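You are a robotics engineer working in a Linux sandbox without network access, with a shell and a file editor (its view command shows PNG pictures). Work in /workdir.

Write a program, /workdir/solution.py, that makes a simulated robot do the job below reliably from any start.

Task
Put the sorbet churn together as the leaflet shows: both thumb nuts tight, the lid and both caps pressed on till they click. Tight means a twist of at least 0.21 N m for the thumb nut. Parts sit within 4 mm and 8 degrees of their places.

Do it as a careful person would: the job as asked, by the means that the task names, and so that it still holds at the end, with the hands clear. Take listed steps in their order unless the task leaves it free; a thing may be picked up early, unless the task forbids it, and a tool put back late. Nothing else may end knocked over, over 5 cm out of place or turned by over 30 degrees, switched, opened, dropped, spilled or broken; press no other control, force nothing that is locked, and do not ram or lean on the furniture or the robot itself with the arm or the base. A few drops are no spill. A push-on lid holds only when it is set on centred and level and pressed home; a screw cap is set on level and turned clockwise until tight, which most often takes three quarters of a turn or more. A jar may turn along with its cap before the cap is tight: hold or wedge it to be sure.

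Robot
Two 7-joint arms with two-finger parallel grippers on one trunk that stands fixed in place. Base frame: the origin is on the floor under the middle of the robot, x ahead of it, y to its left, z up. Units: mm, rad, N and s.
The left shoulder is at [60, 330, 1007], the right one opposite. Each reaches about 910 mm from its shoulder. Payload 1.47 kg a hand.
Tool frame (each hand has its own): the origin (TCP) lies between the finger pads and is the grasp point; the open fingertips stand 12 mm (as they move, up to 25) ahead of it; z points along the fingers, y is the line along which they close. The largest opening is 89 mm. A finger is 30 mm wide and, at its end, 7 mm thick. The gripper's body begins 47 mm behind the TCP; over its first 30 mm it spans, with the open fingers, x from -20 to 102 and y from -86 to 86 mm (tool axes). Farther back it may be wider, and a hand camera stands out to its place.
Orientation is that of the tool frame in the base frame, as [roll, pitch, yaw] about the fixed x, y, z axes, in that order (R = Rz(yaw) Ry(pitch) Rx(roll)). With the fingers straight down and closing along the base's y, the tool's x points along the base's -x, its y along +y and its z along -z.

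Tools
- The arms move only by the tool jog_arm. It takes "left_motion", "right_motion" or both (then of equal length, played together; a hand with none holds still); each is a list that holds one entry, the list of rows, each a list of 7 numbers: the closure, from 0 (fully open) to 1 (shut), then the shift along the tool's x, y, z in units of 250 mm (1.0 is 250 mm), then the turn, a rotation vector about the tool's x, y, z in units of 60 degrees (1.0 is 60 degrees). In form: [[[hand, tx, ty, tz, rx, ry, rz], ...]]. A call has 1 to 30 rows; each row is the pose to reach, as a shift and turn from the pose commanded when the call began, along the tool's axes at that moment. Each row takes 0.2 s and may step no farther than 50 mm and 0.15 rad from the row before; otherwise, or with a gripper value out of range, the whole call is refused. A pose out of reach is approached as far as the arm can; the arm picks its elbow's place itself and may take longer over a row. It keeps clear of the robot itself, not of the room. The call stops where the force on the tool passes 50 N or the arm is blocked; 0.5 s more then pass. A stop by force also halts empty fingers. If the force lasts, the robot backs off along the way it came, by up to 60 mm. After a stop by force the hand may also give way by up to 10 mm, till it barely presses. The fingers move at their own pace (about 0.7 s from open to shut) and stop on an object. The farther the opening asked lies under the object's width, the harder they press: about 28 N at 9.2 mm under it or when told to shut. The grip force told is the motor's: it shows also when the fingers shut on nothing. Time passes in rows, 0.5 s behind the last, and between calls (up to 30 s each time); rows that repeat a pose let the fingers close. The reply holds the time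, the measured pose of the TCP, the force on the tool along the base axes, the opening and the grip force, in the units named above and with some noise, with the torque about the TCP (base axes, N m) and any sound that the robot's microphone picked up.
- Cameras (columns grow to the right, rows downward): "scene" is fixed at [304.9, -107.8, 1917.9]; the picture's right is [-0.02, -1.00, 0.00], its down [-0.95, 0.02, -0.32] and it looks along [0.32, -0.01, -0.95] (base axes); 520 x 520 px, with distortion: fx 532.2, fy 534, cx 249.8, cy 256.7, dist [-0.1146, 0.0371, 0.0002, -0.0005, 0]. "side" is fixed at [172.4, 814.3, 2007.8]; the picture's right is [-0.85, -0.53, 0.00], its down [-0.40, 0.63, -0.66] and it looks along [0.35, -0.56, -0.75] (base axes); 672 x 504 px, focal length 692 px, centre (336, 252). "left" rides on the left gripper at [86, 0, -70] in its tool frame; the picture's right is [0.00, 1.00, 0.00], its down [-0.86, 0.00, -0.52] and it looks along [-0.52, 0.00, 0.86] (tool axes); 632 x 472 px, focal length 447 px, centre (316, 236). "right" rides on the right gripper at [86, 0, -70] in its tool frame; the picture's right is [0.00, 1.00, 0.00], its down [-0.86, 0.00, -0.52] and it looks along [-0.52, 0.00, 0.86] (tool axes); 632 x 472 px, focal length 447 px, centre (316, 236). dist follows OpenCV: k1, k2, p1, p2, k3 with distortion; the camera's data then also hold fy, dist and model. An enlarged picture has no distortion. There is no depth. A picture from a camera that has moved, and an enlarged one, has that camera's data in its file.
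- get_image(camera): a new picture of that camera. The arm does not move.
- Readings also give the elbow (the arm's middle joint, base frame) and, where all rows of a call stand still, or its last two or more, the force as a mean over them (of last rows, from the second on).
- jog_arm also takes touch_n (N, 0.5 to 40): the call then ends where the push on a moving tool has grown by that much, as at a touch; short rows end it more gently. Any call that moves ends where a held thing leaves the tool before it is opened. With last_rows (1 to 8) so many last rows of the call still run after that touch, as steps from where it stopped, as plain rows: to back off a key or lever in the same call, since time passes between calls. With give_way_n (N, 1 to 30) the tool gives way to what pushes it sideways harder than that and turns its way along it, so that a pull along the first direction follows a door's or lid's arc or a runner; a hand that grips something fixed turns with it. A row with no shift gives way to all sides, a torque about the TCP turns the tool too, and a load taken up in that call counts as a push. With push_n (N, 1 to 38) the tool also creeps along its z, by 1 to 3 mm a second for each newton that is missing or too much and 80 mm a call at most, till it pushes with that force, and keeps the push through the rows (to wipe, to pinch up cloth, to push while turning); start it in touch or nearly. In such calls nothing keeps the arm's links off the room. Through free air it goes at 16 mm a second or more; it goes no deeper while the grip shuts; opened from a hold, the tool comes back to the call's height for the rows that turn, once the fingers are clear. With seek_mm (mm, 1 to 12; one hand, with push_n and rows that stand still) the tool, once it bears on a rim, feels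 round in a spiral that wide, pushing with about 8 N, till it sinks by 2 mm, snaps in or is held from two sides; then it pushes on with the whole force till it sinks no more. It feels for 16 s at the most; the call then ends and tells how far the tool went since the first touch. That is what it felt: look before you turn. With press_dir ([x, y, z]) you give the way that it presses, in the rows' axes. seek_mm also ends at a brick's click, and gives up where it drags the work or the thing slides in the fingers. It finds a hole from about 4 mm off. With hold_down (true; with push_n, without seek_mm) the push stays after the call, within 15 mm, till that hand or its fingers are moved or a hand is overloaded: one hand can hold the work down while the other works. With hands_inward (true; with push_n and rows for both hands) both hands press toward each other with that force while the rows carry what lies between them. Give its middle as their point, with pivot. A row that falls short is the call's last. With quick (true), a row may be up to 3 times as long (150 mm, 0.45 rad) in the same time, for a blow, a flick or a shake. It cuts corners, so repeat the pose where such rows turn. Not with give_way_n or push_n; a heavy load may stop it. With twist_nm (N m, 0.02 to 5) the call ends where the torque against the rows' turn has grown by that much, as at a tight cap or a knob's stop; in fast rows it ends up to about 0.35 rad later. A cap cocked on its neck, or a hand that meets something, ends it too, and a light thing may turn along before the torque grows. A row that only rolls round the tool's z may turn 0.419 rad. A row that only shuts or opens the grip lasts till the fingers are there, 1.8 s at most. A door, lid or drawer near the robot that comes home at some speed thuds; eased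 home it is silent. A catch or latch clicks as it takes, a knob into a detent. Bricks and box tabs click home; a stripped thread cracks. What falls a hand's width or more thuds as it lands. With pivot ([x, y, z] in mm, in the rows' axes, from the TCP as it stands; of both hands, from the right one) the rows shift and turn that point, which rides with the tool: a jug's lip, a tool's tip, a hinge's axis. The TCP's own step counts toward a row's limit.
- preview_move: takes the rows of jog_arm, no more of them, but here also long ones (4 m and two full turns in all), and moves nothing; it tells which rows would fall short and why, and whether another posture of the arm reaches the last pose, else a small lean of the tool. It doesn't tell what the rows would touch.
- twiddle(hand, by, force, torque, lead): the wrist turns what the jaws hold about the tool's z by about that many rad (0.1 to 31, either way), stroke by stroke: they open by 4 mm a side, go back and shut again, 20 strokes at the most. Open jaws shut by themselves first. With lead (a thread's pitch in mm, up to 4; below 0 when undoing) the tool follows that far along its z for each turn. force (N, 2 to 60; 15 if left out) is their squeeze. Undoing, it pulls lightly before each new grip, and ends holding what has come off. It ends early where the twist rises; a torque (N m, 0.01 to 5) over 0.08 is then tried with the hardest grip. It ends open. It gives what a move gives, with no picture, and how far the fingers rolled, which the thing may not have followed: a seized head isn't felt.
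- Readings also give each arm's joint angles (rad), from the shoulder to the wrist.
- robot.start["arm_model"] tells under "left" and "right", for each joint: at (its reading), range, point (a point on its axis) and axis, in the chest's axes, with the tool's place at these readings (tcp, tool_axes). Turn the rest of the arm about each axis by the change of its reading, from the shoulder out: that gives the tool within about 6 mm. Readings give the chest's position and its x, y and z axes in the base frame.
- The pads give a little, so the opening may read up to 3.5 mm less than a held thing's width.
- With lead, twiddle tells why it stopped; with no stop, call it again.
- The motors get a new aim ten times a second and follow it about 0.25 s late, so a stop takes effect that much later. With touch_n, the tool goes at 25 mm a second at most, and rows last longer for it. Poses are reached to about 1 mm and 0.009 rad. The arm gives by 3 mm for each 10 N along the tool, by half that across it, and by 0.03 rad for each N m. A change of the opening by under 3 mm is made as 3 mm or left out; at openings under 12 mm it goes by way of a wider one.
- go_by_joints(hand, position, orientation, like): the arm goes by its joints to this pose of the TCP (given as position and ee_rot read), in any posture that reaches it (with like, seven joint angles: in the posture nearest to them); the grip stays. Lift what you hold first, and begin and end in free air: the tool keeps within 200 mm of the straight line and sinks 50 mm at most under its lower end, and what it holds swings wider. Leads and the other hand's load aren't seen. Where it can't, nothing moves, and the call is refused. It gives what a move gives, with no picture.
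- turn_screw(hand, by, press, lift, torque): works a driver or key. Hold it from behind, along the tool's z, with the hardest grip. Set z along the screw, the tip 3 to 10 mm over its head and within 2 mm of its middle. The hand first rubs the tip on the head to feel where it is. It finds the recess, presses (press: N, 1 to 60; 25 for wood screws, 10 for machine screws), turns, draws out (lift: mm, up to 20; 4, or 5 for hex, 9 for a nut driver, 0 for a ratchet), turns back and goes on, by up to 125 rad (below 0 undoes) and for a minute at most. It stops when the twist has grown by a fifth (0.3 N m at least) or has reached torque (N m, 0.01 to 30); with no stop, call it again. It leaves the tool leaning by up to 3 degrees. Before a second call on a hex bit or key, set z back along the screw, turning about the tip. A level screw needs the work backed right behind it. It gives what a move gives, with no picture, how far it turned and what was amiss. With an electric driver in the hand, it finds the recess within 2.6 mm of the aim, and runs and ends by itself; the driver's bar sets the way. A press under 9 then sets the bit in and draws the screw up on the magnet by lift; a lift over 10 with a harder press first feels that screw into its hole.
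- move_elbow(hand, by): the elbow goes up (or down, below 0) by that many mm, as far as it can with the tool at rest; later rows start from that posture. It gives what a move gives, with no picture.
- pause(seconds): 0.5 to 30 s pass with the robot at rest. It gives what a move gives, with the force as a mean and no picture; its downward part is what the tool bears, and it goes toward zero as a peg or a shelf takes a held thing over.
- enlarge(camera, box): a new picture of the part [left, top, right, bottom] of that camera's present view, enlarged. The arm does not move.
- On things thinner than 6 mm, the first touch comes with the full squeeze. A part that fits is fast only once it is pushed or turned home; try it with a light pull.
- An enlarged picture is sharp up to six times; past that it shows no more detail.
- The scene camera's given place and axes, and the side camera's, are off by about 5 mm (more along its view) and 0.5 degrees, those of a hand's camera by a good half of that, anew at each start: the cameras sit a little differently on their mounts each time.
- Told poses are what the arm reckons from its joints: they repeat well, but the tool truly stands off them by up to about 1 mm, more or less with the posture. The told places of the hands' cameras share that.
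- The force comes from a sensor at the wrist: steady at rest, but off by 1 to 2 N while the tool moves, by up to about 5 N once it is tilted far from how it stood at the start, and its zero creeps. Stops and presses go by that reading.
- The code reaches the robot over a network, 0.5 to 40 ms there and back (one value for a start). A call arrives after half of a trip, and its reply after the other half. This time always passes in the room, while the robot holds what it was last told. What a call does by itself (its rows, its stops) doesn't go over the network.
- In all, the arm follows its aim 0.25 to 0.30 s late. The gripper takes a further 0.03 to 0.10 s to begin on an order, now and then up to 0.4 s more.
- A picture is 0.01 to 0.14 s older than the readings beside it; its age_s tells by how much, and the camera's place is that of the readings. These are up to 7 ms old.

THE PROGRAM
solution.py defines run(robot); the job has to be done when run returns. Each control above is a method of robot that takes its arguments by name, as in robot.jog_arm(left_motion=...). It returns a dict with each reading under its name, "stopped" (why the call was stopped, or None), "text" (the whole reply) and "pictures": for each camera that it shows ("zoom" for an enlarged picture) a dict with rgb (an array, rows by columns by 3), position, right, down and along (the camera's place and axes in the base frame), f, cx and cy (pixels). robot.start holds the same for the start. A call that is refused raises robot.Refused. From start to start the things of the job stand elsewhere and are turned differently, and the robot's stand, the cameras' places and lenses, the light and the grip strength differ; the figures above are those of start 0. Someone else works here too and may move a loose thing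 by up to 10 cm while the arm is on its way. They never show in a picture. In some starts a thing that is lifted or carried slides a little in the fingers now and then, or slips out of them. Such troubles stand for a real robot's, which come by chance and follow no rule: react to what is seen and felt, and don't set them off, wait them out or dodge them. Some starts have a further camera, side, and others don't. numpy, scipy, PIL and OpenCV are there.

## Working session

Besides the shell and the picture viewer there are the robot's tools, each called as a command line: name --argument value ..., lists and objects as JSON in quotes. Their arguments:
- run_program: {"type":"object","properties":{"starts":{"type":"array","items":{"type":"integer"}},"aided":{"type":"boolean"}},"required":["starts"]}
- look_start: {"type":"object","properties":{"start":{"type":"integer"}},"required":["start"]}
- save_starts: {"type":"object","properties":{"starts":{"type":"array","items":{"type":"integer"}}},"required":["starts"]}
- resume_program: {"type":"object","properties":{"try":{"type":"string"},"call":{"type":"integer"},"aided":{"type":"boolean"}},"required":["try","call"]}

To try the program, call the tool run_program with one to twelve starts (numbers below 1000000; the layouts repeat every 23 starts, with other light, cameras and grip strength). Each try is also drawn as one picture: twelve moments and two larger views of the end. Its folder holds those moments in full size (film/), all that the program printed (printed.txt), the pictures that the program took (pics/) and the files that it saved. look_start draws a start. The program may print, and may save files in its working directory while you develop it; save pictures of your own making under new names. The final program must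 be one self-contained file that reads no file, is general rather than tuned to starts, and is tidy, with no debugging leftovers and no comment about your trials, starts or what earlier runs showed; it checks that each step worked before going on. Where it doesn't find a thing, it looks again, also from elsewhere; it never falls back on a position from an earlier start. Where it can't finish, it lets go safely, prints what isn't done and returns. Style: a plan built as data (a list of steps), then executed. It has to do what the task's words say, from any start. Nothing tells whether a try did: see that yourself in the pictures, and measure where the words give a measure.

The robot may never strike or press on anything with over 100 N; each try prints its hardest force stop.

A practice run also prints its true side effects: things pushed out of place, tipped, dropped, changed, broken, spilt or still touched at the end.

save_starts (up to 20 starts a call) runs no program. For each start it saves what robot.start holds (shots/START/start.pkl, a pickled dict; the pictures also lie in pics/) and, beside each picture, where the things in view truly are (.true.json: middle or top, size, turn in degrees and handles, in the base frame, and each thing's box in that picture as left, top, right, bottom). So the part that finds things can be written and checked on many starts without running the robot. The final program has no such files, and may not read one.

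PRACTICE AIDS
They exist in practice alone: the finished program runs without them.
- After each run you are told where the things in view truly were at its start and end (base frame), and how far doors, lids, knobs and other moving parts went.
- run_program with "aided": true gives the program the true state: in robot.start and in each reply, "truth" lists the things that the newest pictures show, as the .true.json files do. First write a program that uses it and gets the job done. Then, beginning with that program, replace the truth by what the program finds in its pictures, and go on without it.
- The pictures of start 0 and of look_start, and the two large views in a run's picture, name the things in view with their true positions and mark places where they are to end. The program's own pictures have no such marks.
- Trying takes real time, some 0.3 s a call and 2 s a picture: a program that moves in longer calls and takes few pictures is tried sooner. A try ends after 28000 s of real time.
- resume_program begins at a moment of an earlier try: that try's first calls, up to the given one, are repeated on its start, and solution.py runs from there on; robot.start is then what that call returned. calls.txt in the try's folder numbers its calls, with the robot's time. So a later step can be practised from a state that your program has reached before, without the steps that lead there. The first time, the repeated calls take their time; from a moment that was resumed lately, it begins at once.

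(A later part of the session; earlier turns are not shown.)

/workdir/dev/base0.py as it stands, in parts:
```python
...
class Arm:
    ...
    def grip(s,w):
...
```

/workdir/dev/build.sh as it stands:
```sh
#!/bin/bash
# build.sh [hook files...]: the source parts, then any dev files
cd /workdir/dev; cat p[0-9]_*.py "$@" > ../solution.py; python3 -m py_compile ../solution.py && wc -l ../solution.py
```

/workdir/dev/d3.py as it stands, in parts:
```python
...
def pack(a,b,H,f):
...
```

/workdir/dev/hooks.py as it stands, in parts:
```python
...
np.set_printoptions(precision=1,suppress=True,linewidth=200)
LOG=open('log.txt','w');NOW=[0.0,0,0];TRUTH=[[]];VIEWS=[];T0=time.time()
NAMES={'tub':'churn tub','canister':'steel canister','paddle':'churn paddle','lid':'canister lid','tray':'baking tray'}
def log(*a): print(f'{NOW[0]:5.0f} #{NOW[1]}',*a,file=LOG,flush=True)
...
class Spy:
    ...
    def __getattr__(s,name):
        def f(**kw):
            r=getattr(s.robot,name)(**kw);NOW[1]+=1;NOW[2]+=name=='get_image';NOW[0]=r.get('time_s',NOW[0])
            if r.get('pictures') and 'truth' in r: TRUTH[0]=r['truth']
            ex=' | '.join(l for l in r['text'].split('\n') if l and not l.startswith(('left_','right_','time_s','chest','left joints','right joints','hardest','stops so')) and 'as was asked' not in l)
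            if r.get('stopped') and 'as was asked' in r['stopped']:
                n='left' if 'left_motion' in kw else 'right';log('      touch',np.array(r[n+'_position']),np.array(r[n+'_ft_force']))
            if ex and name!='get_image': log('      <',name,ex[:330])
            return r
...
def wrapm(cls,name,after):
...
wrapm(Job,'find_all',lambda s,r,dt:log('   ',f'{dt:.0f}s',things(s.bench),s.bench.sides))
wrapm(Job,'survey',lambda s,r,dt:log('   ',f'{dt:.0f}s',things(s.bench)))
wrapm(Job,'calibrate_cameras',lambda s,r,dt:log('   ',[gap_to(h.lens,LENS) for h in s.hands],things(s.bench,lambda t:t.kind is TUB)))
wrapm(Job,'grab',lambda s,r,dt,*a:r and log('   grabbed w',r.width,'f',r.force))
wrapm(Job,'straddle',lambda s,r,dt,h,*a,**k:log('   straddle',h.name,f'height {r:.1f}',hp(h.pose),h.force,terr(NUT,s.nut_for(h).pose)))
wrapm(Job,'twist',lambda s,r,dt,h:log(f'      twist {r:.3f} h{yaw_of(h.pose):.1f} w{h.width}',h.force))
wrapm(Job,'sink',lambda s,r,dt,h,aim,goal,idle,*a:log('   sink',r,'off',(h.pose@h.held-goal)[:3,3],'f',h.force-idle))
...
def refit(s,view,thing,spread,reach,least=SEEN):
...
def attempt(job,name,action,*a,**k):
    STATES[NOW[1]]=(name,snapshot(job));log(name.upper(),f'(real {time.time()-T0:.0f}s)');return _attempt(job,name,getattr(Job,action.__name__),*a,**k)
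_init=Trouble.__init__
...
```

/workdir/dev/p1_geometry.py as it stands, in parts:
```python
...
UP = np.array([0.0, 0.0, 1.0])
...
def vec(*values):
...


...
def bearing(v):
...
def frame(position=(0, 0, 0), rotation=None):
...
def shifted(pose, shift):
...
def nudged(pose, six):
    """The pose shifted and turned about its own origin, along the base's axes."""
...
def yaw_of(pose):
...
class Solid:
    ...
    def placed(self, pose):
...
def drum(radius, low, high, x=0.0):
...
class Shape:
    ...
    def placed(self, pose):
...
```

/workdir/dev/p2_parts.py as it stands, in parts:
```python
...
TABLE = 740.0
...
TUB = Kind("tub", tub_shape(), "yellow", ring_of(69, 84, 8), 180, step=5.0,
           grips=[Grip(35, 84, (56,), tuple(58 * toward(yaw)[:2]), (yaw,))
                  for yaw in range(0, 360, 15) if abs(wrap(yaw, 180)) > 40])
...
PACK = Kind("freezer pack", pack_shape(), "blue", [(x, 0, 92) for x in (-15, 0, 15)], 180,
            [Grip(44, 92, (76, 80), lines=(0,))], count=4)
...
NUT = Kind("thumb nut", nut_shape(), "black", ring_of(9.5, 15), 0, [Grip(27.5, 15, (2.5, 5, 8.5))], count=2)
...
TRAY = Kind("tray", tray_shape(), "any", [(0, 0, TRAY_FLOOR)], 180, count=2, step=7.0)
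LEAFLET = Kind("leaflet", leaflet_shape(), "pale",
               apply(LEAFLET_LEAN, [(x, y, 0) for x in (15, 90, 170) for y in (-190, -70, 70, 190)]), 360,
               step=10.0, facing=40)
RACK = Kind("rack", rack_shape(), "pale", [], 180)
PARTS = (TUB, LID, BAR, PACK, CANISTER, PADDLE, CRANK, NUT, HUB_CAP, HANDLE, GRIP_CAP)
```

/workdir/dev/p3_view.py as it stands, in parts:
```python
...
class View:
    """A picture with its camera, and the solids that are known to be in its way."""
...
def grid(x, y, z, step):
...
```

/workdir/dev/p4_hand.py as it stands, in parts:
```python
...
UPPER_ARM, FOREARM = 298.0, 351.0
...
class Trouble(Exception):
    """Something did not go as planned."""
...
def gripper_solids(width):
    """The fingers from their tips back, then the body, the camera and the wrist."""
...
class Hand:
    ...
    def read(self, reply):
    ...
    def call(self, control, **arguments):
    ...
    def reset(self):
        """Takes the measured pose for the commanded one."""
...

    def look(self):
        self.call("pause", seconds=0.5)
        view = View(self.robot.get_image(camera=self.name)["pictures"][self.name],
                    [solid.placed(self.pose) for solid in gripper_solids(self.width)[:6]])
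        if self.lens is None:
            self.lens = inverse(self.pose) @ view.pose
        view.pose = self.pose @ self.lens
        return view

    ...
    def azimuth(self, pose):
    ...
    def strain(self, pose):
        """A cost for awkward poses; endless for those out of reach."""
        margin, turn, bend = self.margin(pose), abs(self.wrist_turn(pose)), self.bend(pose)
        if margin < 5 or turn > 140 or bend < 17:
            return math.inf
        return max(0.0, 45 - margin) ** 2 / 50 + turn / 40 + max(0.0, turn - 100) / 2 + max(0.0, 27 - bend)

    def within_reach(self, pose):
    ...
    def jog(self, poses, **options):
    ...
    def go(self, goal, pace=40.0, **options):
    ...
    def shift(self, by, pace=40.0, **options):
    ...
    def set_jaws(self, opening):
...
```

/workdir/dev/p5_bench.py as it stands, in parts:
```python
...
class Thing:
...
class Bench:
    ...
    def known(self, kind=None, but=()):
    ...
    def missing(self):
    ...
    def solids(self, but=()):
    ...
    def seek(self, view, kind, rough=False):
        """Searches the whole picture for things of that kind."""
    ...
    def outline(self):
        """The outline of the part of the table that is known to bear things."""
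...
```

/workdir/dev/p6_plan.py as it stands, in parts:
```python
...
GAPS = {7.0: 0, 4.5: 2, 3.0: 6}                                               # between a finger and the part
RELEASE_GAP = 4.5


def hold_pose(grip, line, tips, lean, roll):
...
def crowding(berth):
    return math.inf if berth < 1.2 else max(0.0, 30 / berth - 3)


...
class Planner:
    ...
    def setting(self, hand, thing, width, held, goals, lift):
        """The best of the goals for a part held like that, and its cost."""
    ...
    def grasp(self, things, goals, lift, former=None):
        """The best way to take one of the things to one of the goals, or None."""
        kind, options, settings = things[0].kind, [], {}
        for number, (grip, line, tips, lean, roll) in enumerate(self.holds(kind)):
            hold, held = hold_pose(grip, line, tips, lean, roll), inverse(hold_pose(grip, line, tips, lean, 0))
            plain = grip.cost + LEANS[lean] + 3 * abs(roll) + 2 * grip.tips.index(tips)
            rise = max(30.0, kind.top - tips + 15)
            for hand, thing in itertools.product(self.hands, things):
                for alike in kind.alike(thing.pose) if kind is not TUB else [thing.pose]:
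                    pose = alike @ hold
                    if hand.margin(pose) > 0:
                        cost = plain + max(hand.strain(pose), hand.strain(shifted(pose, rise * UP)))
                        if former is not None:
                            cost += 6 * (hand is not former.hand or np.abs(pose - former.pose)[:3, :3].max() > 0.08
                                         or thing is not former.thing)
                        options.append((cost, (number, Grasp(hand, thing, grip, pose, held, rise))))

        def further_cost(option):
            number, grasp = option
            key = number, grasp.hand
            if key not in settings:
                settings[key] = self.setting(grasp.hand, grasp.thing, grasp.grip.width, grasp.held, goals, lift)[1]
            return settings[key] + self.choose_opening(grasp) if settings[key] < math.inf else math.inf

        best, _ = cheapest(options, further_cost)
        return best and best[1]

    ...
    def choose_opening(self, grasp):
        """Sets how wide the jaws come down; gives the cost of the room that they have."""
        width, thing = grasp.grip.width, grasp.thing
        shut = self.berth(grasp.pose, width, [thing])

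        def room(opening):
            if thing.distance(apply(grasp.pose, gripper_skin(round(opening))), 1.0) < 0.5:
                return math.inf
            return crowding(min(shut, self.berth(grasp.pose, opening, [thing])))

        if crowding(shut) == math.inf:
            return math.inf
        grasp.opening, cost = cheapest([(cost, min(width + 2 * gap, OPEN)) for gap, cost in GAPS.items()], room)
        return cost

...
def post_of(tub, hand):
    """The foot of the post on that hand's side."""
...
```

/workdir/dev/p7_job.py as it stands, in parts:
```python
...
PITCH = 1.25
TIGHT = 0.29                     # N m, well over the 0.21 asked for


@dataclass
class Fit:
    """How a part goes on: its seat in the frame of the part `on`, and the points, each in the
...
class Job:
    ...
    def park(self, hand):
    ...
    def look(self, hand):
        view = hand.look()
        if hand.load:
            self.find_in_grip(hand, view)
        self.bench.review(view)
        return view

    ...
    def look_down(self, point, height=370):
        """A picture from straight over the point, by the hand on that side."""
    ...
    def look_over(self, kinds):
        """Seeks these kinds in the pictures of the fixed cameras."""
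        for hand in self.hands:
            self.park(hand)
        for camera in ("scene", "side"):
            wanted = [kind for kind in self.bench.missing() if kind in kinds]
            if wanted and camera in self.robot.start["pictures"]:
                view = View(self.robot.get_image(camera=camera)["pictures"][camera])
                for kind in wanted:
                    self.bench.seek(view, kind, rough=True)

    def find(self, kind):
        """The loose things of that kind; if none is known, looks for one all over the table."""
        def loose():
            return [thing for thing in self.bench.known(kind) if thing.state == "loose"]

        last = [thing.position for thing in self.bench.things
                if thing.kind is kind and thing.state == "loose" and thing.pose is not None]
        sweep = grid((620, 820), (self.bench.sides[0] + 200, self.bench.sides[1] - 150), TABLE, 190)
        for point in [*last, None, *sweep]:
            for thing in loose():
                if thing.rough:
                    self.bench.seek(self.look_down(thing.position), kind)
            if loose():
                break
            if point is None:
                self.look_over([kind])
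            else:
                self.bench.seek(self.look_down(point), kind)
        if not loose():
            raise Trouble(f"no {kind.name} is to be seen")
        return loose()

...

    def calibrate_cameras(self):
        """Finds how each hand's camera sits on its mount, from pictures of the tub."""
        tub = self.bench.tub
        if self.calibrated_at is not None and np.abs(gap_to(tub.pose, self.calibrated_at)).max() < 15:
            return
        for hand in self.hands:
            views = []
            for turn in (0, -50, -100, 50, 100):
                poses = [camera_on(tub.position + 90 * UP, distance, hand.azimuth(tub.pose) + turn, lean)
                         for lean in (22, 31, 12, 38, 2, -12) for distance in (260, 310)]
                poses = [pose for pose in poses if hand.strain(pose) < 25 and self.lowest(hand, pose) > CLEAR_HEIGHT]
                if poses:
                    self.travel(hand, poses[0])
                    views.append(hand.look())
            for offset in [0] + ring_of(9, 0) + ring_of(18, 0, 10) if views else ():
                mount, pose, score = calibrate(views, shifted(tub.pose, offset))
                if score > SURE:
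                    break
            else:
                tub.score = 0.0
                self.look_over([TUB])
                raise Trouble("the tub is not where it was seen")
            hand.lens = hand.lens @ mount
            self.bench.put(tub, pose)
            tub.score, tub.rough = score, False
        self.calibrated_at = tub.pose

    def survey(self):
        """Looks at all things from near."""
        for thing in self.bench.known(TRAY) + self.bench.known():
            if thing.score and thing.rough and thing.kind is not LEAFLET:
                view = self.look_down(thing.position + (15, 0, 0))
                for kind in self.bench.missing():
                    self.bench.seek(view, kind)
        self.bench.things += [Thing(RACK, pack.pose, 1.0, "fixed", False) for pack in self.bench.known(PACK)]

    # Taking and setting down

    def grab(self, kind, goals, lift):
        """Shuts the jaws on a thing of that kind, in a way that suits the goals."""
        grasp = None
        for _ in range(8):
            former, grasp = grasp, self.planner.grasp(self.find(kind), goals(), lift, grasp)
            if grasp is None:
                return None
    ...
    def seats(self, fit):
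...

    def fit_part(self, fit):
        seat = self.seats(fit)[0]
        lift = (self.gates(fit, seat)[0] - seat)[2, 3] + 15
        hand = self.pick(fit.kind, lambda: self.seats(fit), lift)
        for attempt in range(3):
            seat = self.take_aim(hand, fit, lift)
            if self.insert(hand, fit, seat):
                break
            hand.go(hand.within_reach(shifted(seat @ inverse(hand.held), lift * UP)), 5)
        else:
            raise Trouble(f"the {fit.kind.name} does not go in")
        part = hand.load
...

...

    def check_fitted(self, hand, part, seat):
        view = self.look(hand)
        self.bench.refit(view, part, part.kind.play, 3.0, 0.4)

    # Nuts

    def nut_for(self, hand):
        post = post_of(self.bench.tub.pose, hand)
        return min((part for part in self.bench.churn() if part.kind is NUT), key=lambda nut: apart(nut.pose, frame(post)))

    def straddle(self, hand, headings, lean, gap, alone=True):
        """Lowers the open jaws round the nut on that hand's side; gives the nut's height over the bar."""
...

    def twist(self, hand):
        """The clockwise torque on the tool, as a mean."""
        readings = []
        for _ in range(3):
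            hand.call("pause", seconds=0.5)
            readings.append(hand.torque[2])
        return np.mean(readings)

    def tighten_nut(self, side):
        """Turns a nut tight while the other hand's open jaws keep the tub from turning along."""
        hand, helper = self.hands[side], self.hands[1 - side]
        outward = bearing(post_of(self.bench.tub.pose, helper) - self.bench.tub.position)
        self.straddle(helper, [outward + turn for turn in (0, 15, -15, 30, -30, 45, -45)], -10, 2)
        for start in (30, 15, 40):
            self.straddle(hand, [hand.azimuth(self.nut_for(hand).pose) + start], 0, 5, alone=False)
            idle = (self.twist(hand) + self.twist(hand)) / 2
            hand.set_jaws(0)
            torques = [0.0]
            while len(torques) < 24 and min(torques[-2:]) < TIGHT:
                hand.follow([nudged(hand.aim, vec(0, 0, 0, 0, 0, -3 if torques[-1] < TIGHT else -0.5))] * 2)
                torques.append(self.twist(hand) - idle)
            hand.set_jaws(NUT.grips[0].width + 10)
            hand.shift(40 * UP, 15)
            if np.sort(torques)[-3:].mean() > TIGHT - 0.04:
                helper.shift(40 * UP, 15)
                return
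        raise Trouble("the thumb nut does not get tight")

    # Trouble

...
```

```bash
cd /workdir/dev
python3 - <<'E'
s=open('p4_hand.py').read()
s=s.replace('''        if margin < 5 or turn > 140 or bend < 17:
            return math.inf
        return max(0.0, 45 - margin) ** 2 / 50 + turn / 40 + max(0.0, turn - 100) / 2 + max(0.0, 27 - bend)
''','''        if margin < 0 or turn > 150 or bend < 12:
            return math.inf
        return max(0.0, 45 - margin) ** 2 / 50 + turn / 40 + max(0.0, turn - 100) ** 2 / 50 + max(0.0, 28 - bend) ** 2 / 4
''')
s=s.replace('''    def look(self):
        self.call("pause", seconds=0.5)
        view = View(self.robot.get_image(camera=self.name)["pictures"][self.name],
                    [solid.placed(self.pose) for solid in gripper_solids(self.width)[:6]])
''','''    def solids(self):
        """The gripper and the forearm."""
        wrist = self.shoulder + self.wrist(self.pose)
        along = Rotation.align_vectors([self.elbow - wrist], [UP])[0].as_matrix()
        return ([solid.placed(self.pose) for solid in gripper_solids(self.width)]
                + [drum(70, -70, FOREARM).placed(frame(wrist, along))])

    def look(self, blockers=()):
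        self.call("pause", seconds=0.5)
        view = View(self.robot.get_image(camera=self.name)["pictures"][self.name], [*self.solids()[:6], *blockers])
''')
open('p4_hand.py','w').write(s)

s=open('p6_plan.py').read()
s=s.replace('''RELEASE_GAP = 4.5
''','''RELEASE_GAP = 4.5
AWKWARD = 34.0                                                                # the highest cost of a pose that is planned
''')
s=s.replace("return math.inf if berth < 1.2 else max(0.0, 30 / berth - 3)","return math.inf if berth < 0.3 else max(0.0, 36 / berth - 3.6)")
s=s.replace('''                        cost = plain + max(hand.strain(pose), hand.strain(shifted(pose, rise * UP)))
                        if former is not None:''','''                        cost = plain + bearable(max(hand.strain(pose), hand.strain(shifted(pose, rise * UP))))
                        if former is not None:''')
s=s.replace('''                settings[key] = self.setting(grasp.hand, grasp.thing, grasp.grip.width, grasp.held, goals, lift)[1]
            return settings[key] + self.choose_opening(grasp) if settings[key] < math.inf else math.inf
''','''                settings[key] = self.setting(grasp.hand, grasp.thing, grasp.grip.width, grasp.held, goals, lift)[1]
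            return settings[key] + bearable(self.choose_opening(grasp)) if settings[key] < AWKWARD else math.inf
''')
s=s.replace('''@dataclass
class Grasp:''','''def bearable(cost):
    return cost if cost < AWKWARD else math.inf


@dataclass
class Grasp:''')
s=s.replace("        if crowding(shut) == math.inf:\n","        if crowding(shut) > AWKWARD:\n")
open('p6_plan.py','w').write(s)

s=open('p7_job.py').read()
s=s.replace('''        view = hand.look()
        if hand.load:''','''        view = hand.look([solid for other in self.hands if other is not hand for solid in other.solids()])
        if hand.load:''')
old=s[s.index("    def find(self, kind):"):s.index("    def calibrate_cameras")]
new='''    def hunt(self, kind, everywhere):
        """Looks for the missing things of that kind where they were last, from afar, and then all over the table."""
        things = [thing for thing in self.bench.things if thing.kind is kind]
        last = [thing.position for thing in things if not thing.score and thing.pose is not None]
        sweep = grid((620, 820), (self.bench.sides[0] + 200, self.bench.sides[1] - 150), TABLE, 190)
        for point in [*last, None, *sweep[:len(sweep) * everywhere]]:
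            if kind in self.bench.missing():
                if point is None:
                    self.look_over([kind])
                else:
                    self.bench.seek(self.look_down(point), kind)
            for thing in things:
                if thing.score and thing.rough:
                    self.bench.seek(self.look_down(thing.position), kind)

    def find(self, kind):
        """The loose things of that kind."""
        for _ in range(2):
            loose = [thing for thing in self.bench.known(kind) if thing.state == "loose" and not thing.rough]
            if loose:
                return loose
            self.hunt(kind, everywhere=True)
        raise Trouble(f"no {kind.name} is to be seen")

    def find_all(self):
        self.look_over(self.bench.missing())
        if self.bench.known(TRAY):
            span = self.bench.outline()[:, 0, 1]
            self.bench.sides = min(span.min() - 85, -500), max(span.max() + 120, 500)
        if not self.bench.tub.score:
            self.find(TUB)

'''
s=s.replace(old,new)
old=s[s.index("    def survey(self):"):s.index("    # Taking and setting down")]
new='''    def survey(self):
        """Looks from near at all things whose places are in doubt."""
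        views = []
        for thing in self.bench.known(TRAY) + self.bench.known():
            if thing.score and thing.rough and thing.kind is not LEAFLET:
                views.append(self.look_down(thing.position + (15, 0, 0)))
        for view in views:
            for kind in self.bench.missing():
                self.bench.seek(view, kind)
        for kind in self.bench.missing():
            if kind in PARTS:
                self.hunt(kind, everywhere=False)
        if not self.bench.known(RACK):
            self.bench.things += [Thing(RACK, pack.pose, 1.0, "fixed", False) for pack in self.bench.known(PACK)]

'''
s=s.replace(old,new)
s=s.replace('''    def fit_part(self, fit):
        seat = self.seats(fit)[0]
''','''    def fit_part(self, fit):
        self.survey()
        seat = self.seats(fit)[0]
''')
old=s[s.index("    def check_fitted"):s.index("    # Nuts")]
new='''    def check_fitted(self, hand, part, seat):
        """Makes sure by sight that the part has stayed in its seat."""
        for look in (lambda: self.look(hand), lambda: self.look_down(part.position + (20, 0, 0), 400)):
            if self.bench.refit(look(), part, part.kind.play, 3.0, 0.4):
                return
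        part.state, part.score = "loose", 0.0
        raise Trouble(f"the {part.kind.name} is not in its seat")

'''
s=s.replace(old,new)
old=s[s.index("    def twist(self, hand):"):s.index("    # Trouble")]
new='''    def twist(self, hand):
        """Turns the nut between the jaws clockwise until it resists; gives the torque that it then bears."""
        start = hand.aim
        idle = np.mean([hand.call("pause", seconds=0.5) and hand.torque[2] for _ in range(2)])
        hand.set_jaws(0)
        hand.jog([nudged(start, vec(0, 0, 0, 0, 0, -3.0 * row)) for row in range(1, 31)], twist_nm=TWIST_STOP)
        torque = hand.torque[2] - idle
        hand.reset()
        hand.set_jaws(NUT.grips[0].width + 10)
        hand.reset()
        hand.go(start)
        return torque

    def tighten_nut(self, side):
        """Turns a nut tight while the other hand's open jaws keep the tub from turning along."""
        hand, helper = self.hands[side], self.hands[1 - side]
        outward = bearing(post_of(self.bench.tub.pose, helper) - self.bench.tub.position)
        self.straddle(helper, [outward + turn for turn in (0, 15, -15, 30, -30, 45, -45)], -10, 2)
        self.straddle(hand, [hand.azimuth(self.nut_for(hand).pose) + 35], 0, 5, alone=False)
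        torques = []
        while sum(torque > TIGHT for torque in torques) < 2:
            if len(torques) == 7:
                raise Trouble("the thumb nut does not get tight")
            torques.append(self.twist(hand))
        for either in self.hands:
            either.shift(40 * UP, 15)

'''
s=s.replace(old,new)
s=s.replace("TIGHT = 0.29                     # N m, well over the 0.21 asked for","TWIST_STOP = 0.35                # N m\nTIGHT = 0.27                     # N m as read, well over the 0.21 asked for")
s=s.replace('''        for hand in self.hands:
            self.park(hand)

    def finish''','''        for hand in self.hands:
            self.park(hand)
        for thing in self.bench.known():
            thing.rough = thing.state == "loose"

    def finish''')
open('p7_job.py','w').write(s)

s=open('hooks.py').read()
s=s.replace("wrapm(Job,'twist',lambda s,r,dt,h:log(f'      twist {r:.3f} h{yaw_of(h.pose):.1f} w{h.width}',h.force))",
"""def nuts(job,h):
    r=job.robot.robot.get_image(camera=h.name);NOW[1]+=1;NOW[2]+=1
    return [(t['name'][-3:],t['yaw']) for t in r.get('truth',[]) if t['name'] in ('thumb nut','churn tub')]
wrapm(Job,'twist',lambda s,r,dt,h:log(f'      TWIST {r:.3f}',TRUTH[0] and nuts(s,h)))
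wrapm(Hand,'jog',lambda s,r,dt,p,**k:'twist_nm' in k and log(f'      turned {yaw_of(s.aim)-yaw_of(s.pose):.1f} w{s.width}',s.torque*100,s.force))""")
s=s.replace("wrapm(Job,'survey',lambda s,r,dt:log(","wrapm(Job,'survey',lambda s,r,dt:dt>.3 and log(")
s=s.replace("log('   grabbed w',r.width,'f',r.force)","log('   grabbed w',r.width,'f',r.force,GF[0])").replace("TRUTH=[[]];","TRUTH=[[]];GF=[0];")
s=s.replace("            if r.get('pictures') and 'truth' in r","            GF[0]=max(r.get('left_grasp_force',0),r.get('right_grasp_force',0))\n            if r.get('pictures') and 'truth' in r")
s=s.replace("f'(real {time.time()-T0:.0f}s)'","f'(real {time.time()-T0:.0f}s cpu {time.process_time():.0f})'")
open('hooks.py','w').write(s)
E
./build.sh hooks.py; cat o5.py; time python3 o5.py 0 7 9 11 | cut -c1-170
```

```text
1945 ../solution.py
exec(open('/workdir/dev/load.py').read())
NAMES={'churn tub':TUB,'steel canister':CANISTER,'churn paddle':PADDLE,'canister lid':LID,'baking tray':TRAY,**{k.name:k for k in PARTS}}
def hp(p): return f'h{yaw_of(p):.0f} t{math.degrees(math.asin(p[2,0])):.0f}'
def truejob(s):
    class Rb: start=start(s)
    job=Job(Rb);b=job.bench;T=true(s)
    for x in T:
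        k=NAMES[x['name']]
        if k is TRAY: continue
        t=[t for t in b.things if t.kind is k and not t.score][0];t.pose=upright(*x['centre'][:2],x['foot_top_z'][0],x['yaw']);t.score=1;t.rough=False
        if k is CRANK: t.pose=t.pose@frame((-24.5,0,0))
    tr=[t for t in b.things if t.kind is TRAY];bar=b.known(BAR)[0].pose;can=b.known(CANISTER)[0].pose
    red=b.known(HUB_CAP)[0].pose
    tr[0].pose=red@frame((-118,-22,-4));tr[1].pose=can@frame((-60,-48,-4))
    for t in tr: t.score=1;t.rough=False
    b.things+=[Thing(RACK,p.pose,1,'fixed',False) for p in b.known(PACK)]
    sp=b.outline()[:,0,1];b.sides=sp.min()-85,sp.max()+120
    return job
if __name__=='__main__':
  for s in map(int,sys.argv[1:]):
    job=truejob(s);b=job.bench;P=job.planner;t0=time.time();out=[]
    spot=P.tub_spot()
    if spot is not None:
        g=P.grasp([b.tub],[spot],0);out.append(f"tub{b.tub.position[:2].round()}{yaw_of(b.tub.pose):.0f}>{spot[:2,3].round()}{yaw_of(spot):.0f} s{P.post_strain(spot):.0f} {g and g.hand.name[0]+hp(g.pose)}");b.tub.pose=spot
    b.tub.pose=min(TUB.alike(b.tub.pose),key=lambda p:abs(wrap(yaw_of(p)-90)))
    for name,act,*a in PLAN:
        if act is not Job.fit_part: continue
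        fit=a[0];seats=job.seats(fit);lift=(job.gates(fit,seats[0])[0]-seats[0])[2,3]+15;t1=time.time()
        g=P.grasp(job.find(fit.kind),seats,lift)
        if g is None:
            out.append(fit.kind.name[-4:]+':NONE');th=job.find(fit.kind)[0];th.pose=seats[0];th.state='fitted';continue
        seat,c=P.setting(g.hand,g.thing,g.grip.width,g.held,seats,lift)
        out.append(f"{fit.kind.name[-4:]}:{g.hand.name[0]}{hp(g.pose)} m{g.hand.margin(g.pose):.0f}"+(f" b{bb:.0f}" if (bb:=P.berth(g.pose,g.opening,[g.thing]))<6 else '')+(f" C{c:.0f}" if c>14 else '')+(f" [{time.time()-t1:.0f}s]" if time.time()-t1>3 else ''))
        g.thing.pose=seat;g.thing.state='fitted'
    print(s,' | '.join(out))
0 tub[ 627. -128.]-148>[ 607. -118.]-90 s0 rh2 t12 | ster:rh-19 t18 m89 | pack:rh-94 t30 m138 | pack:rh86 t12 m136 C14 | pack:rh-94 t12 m134 C21 | pack:rh86 t30 m126 | dd
7 tub[679. -69.]9>[639. -69.]90 s0 rh9 t18 | ster:rh-4 t18 m97 | pack:rh-79 t30 m172 | pack:rh-79 t12 m163 C14 | pack:rh-79 t12 m171 C21 | pack:rh-79 t30 m176 | ddle:rh11
9 tub[ 717. -195.]-176>[ 627. -145.]130 s0 rh19 t18 | ster:rh-11 t18 m43 | pack:rh-71 t12 m96 C21 | pack:rh-71 t30 m161 | pack:rh-71 t30 m179 | pack:rh-71 t12 m167 C14 | 
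11 ster:rh-5 t24 m44 | pack:rh-65 t30 m120 | pack:rh-65 t12 m104 C14 | pack:rh-65 t12 m130 C21 | pack:rh-65 t30 m184 | ddle:rh25 t18 m75 | lid:lh0 t12 m150 |  bar:lh-90 t
real	0m42.743s
user	0m42.101s
sys	0m0.204s
```

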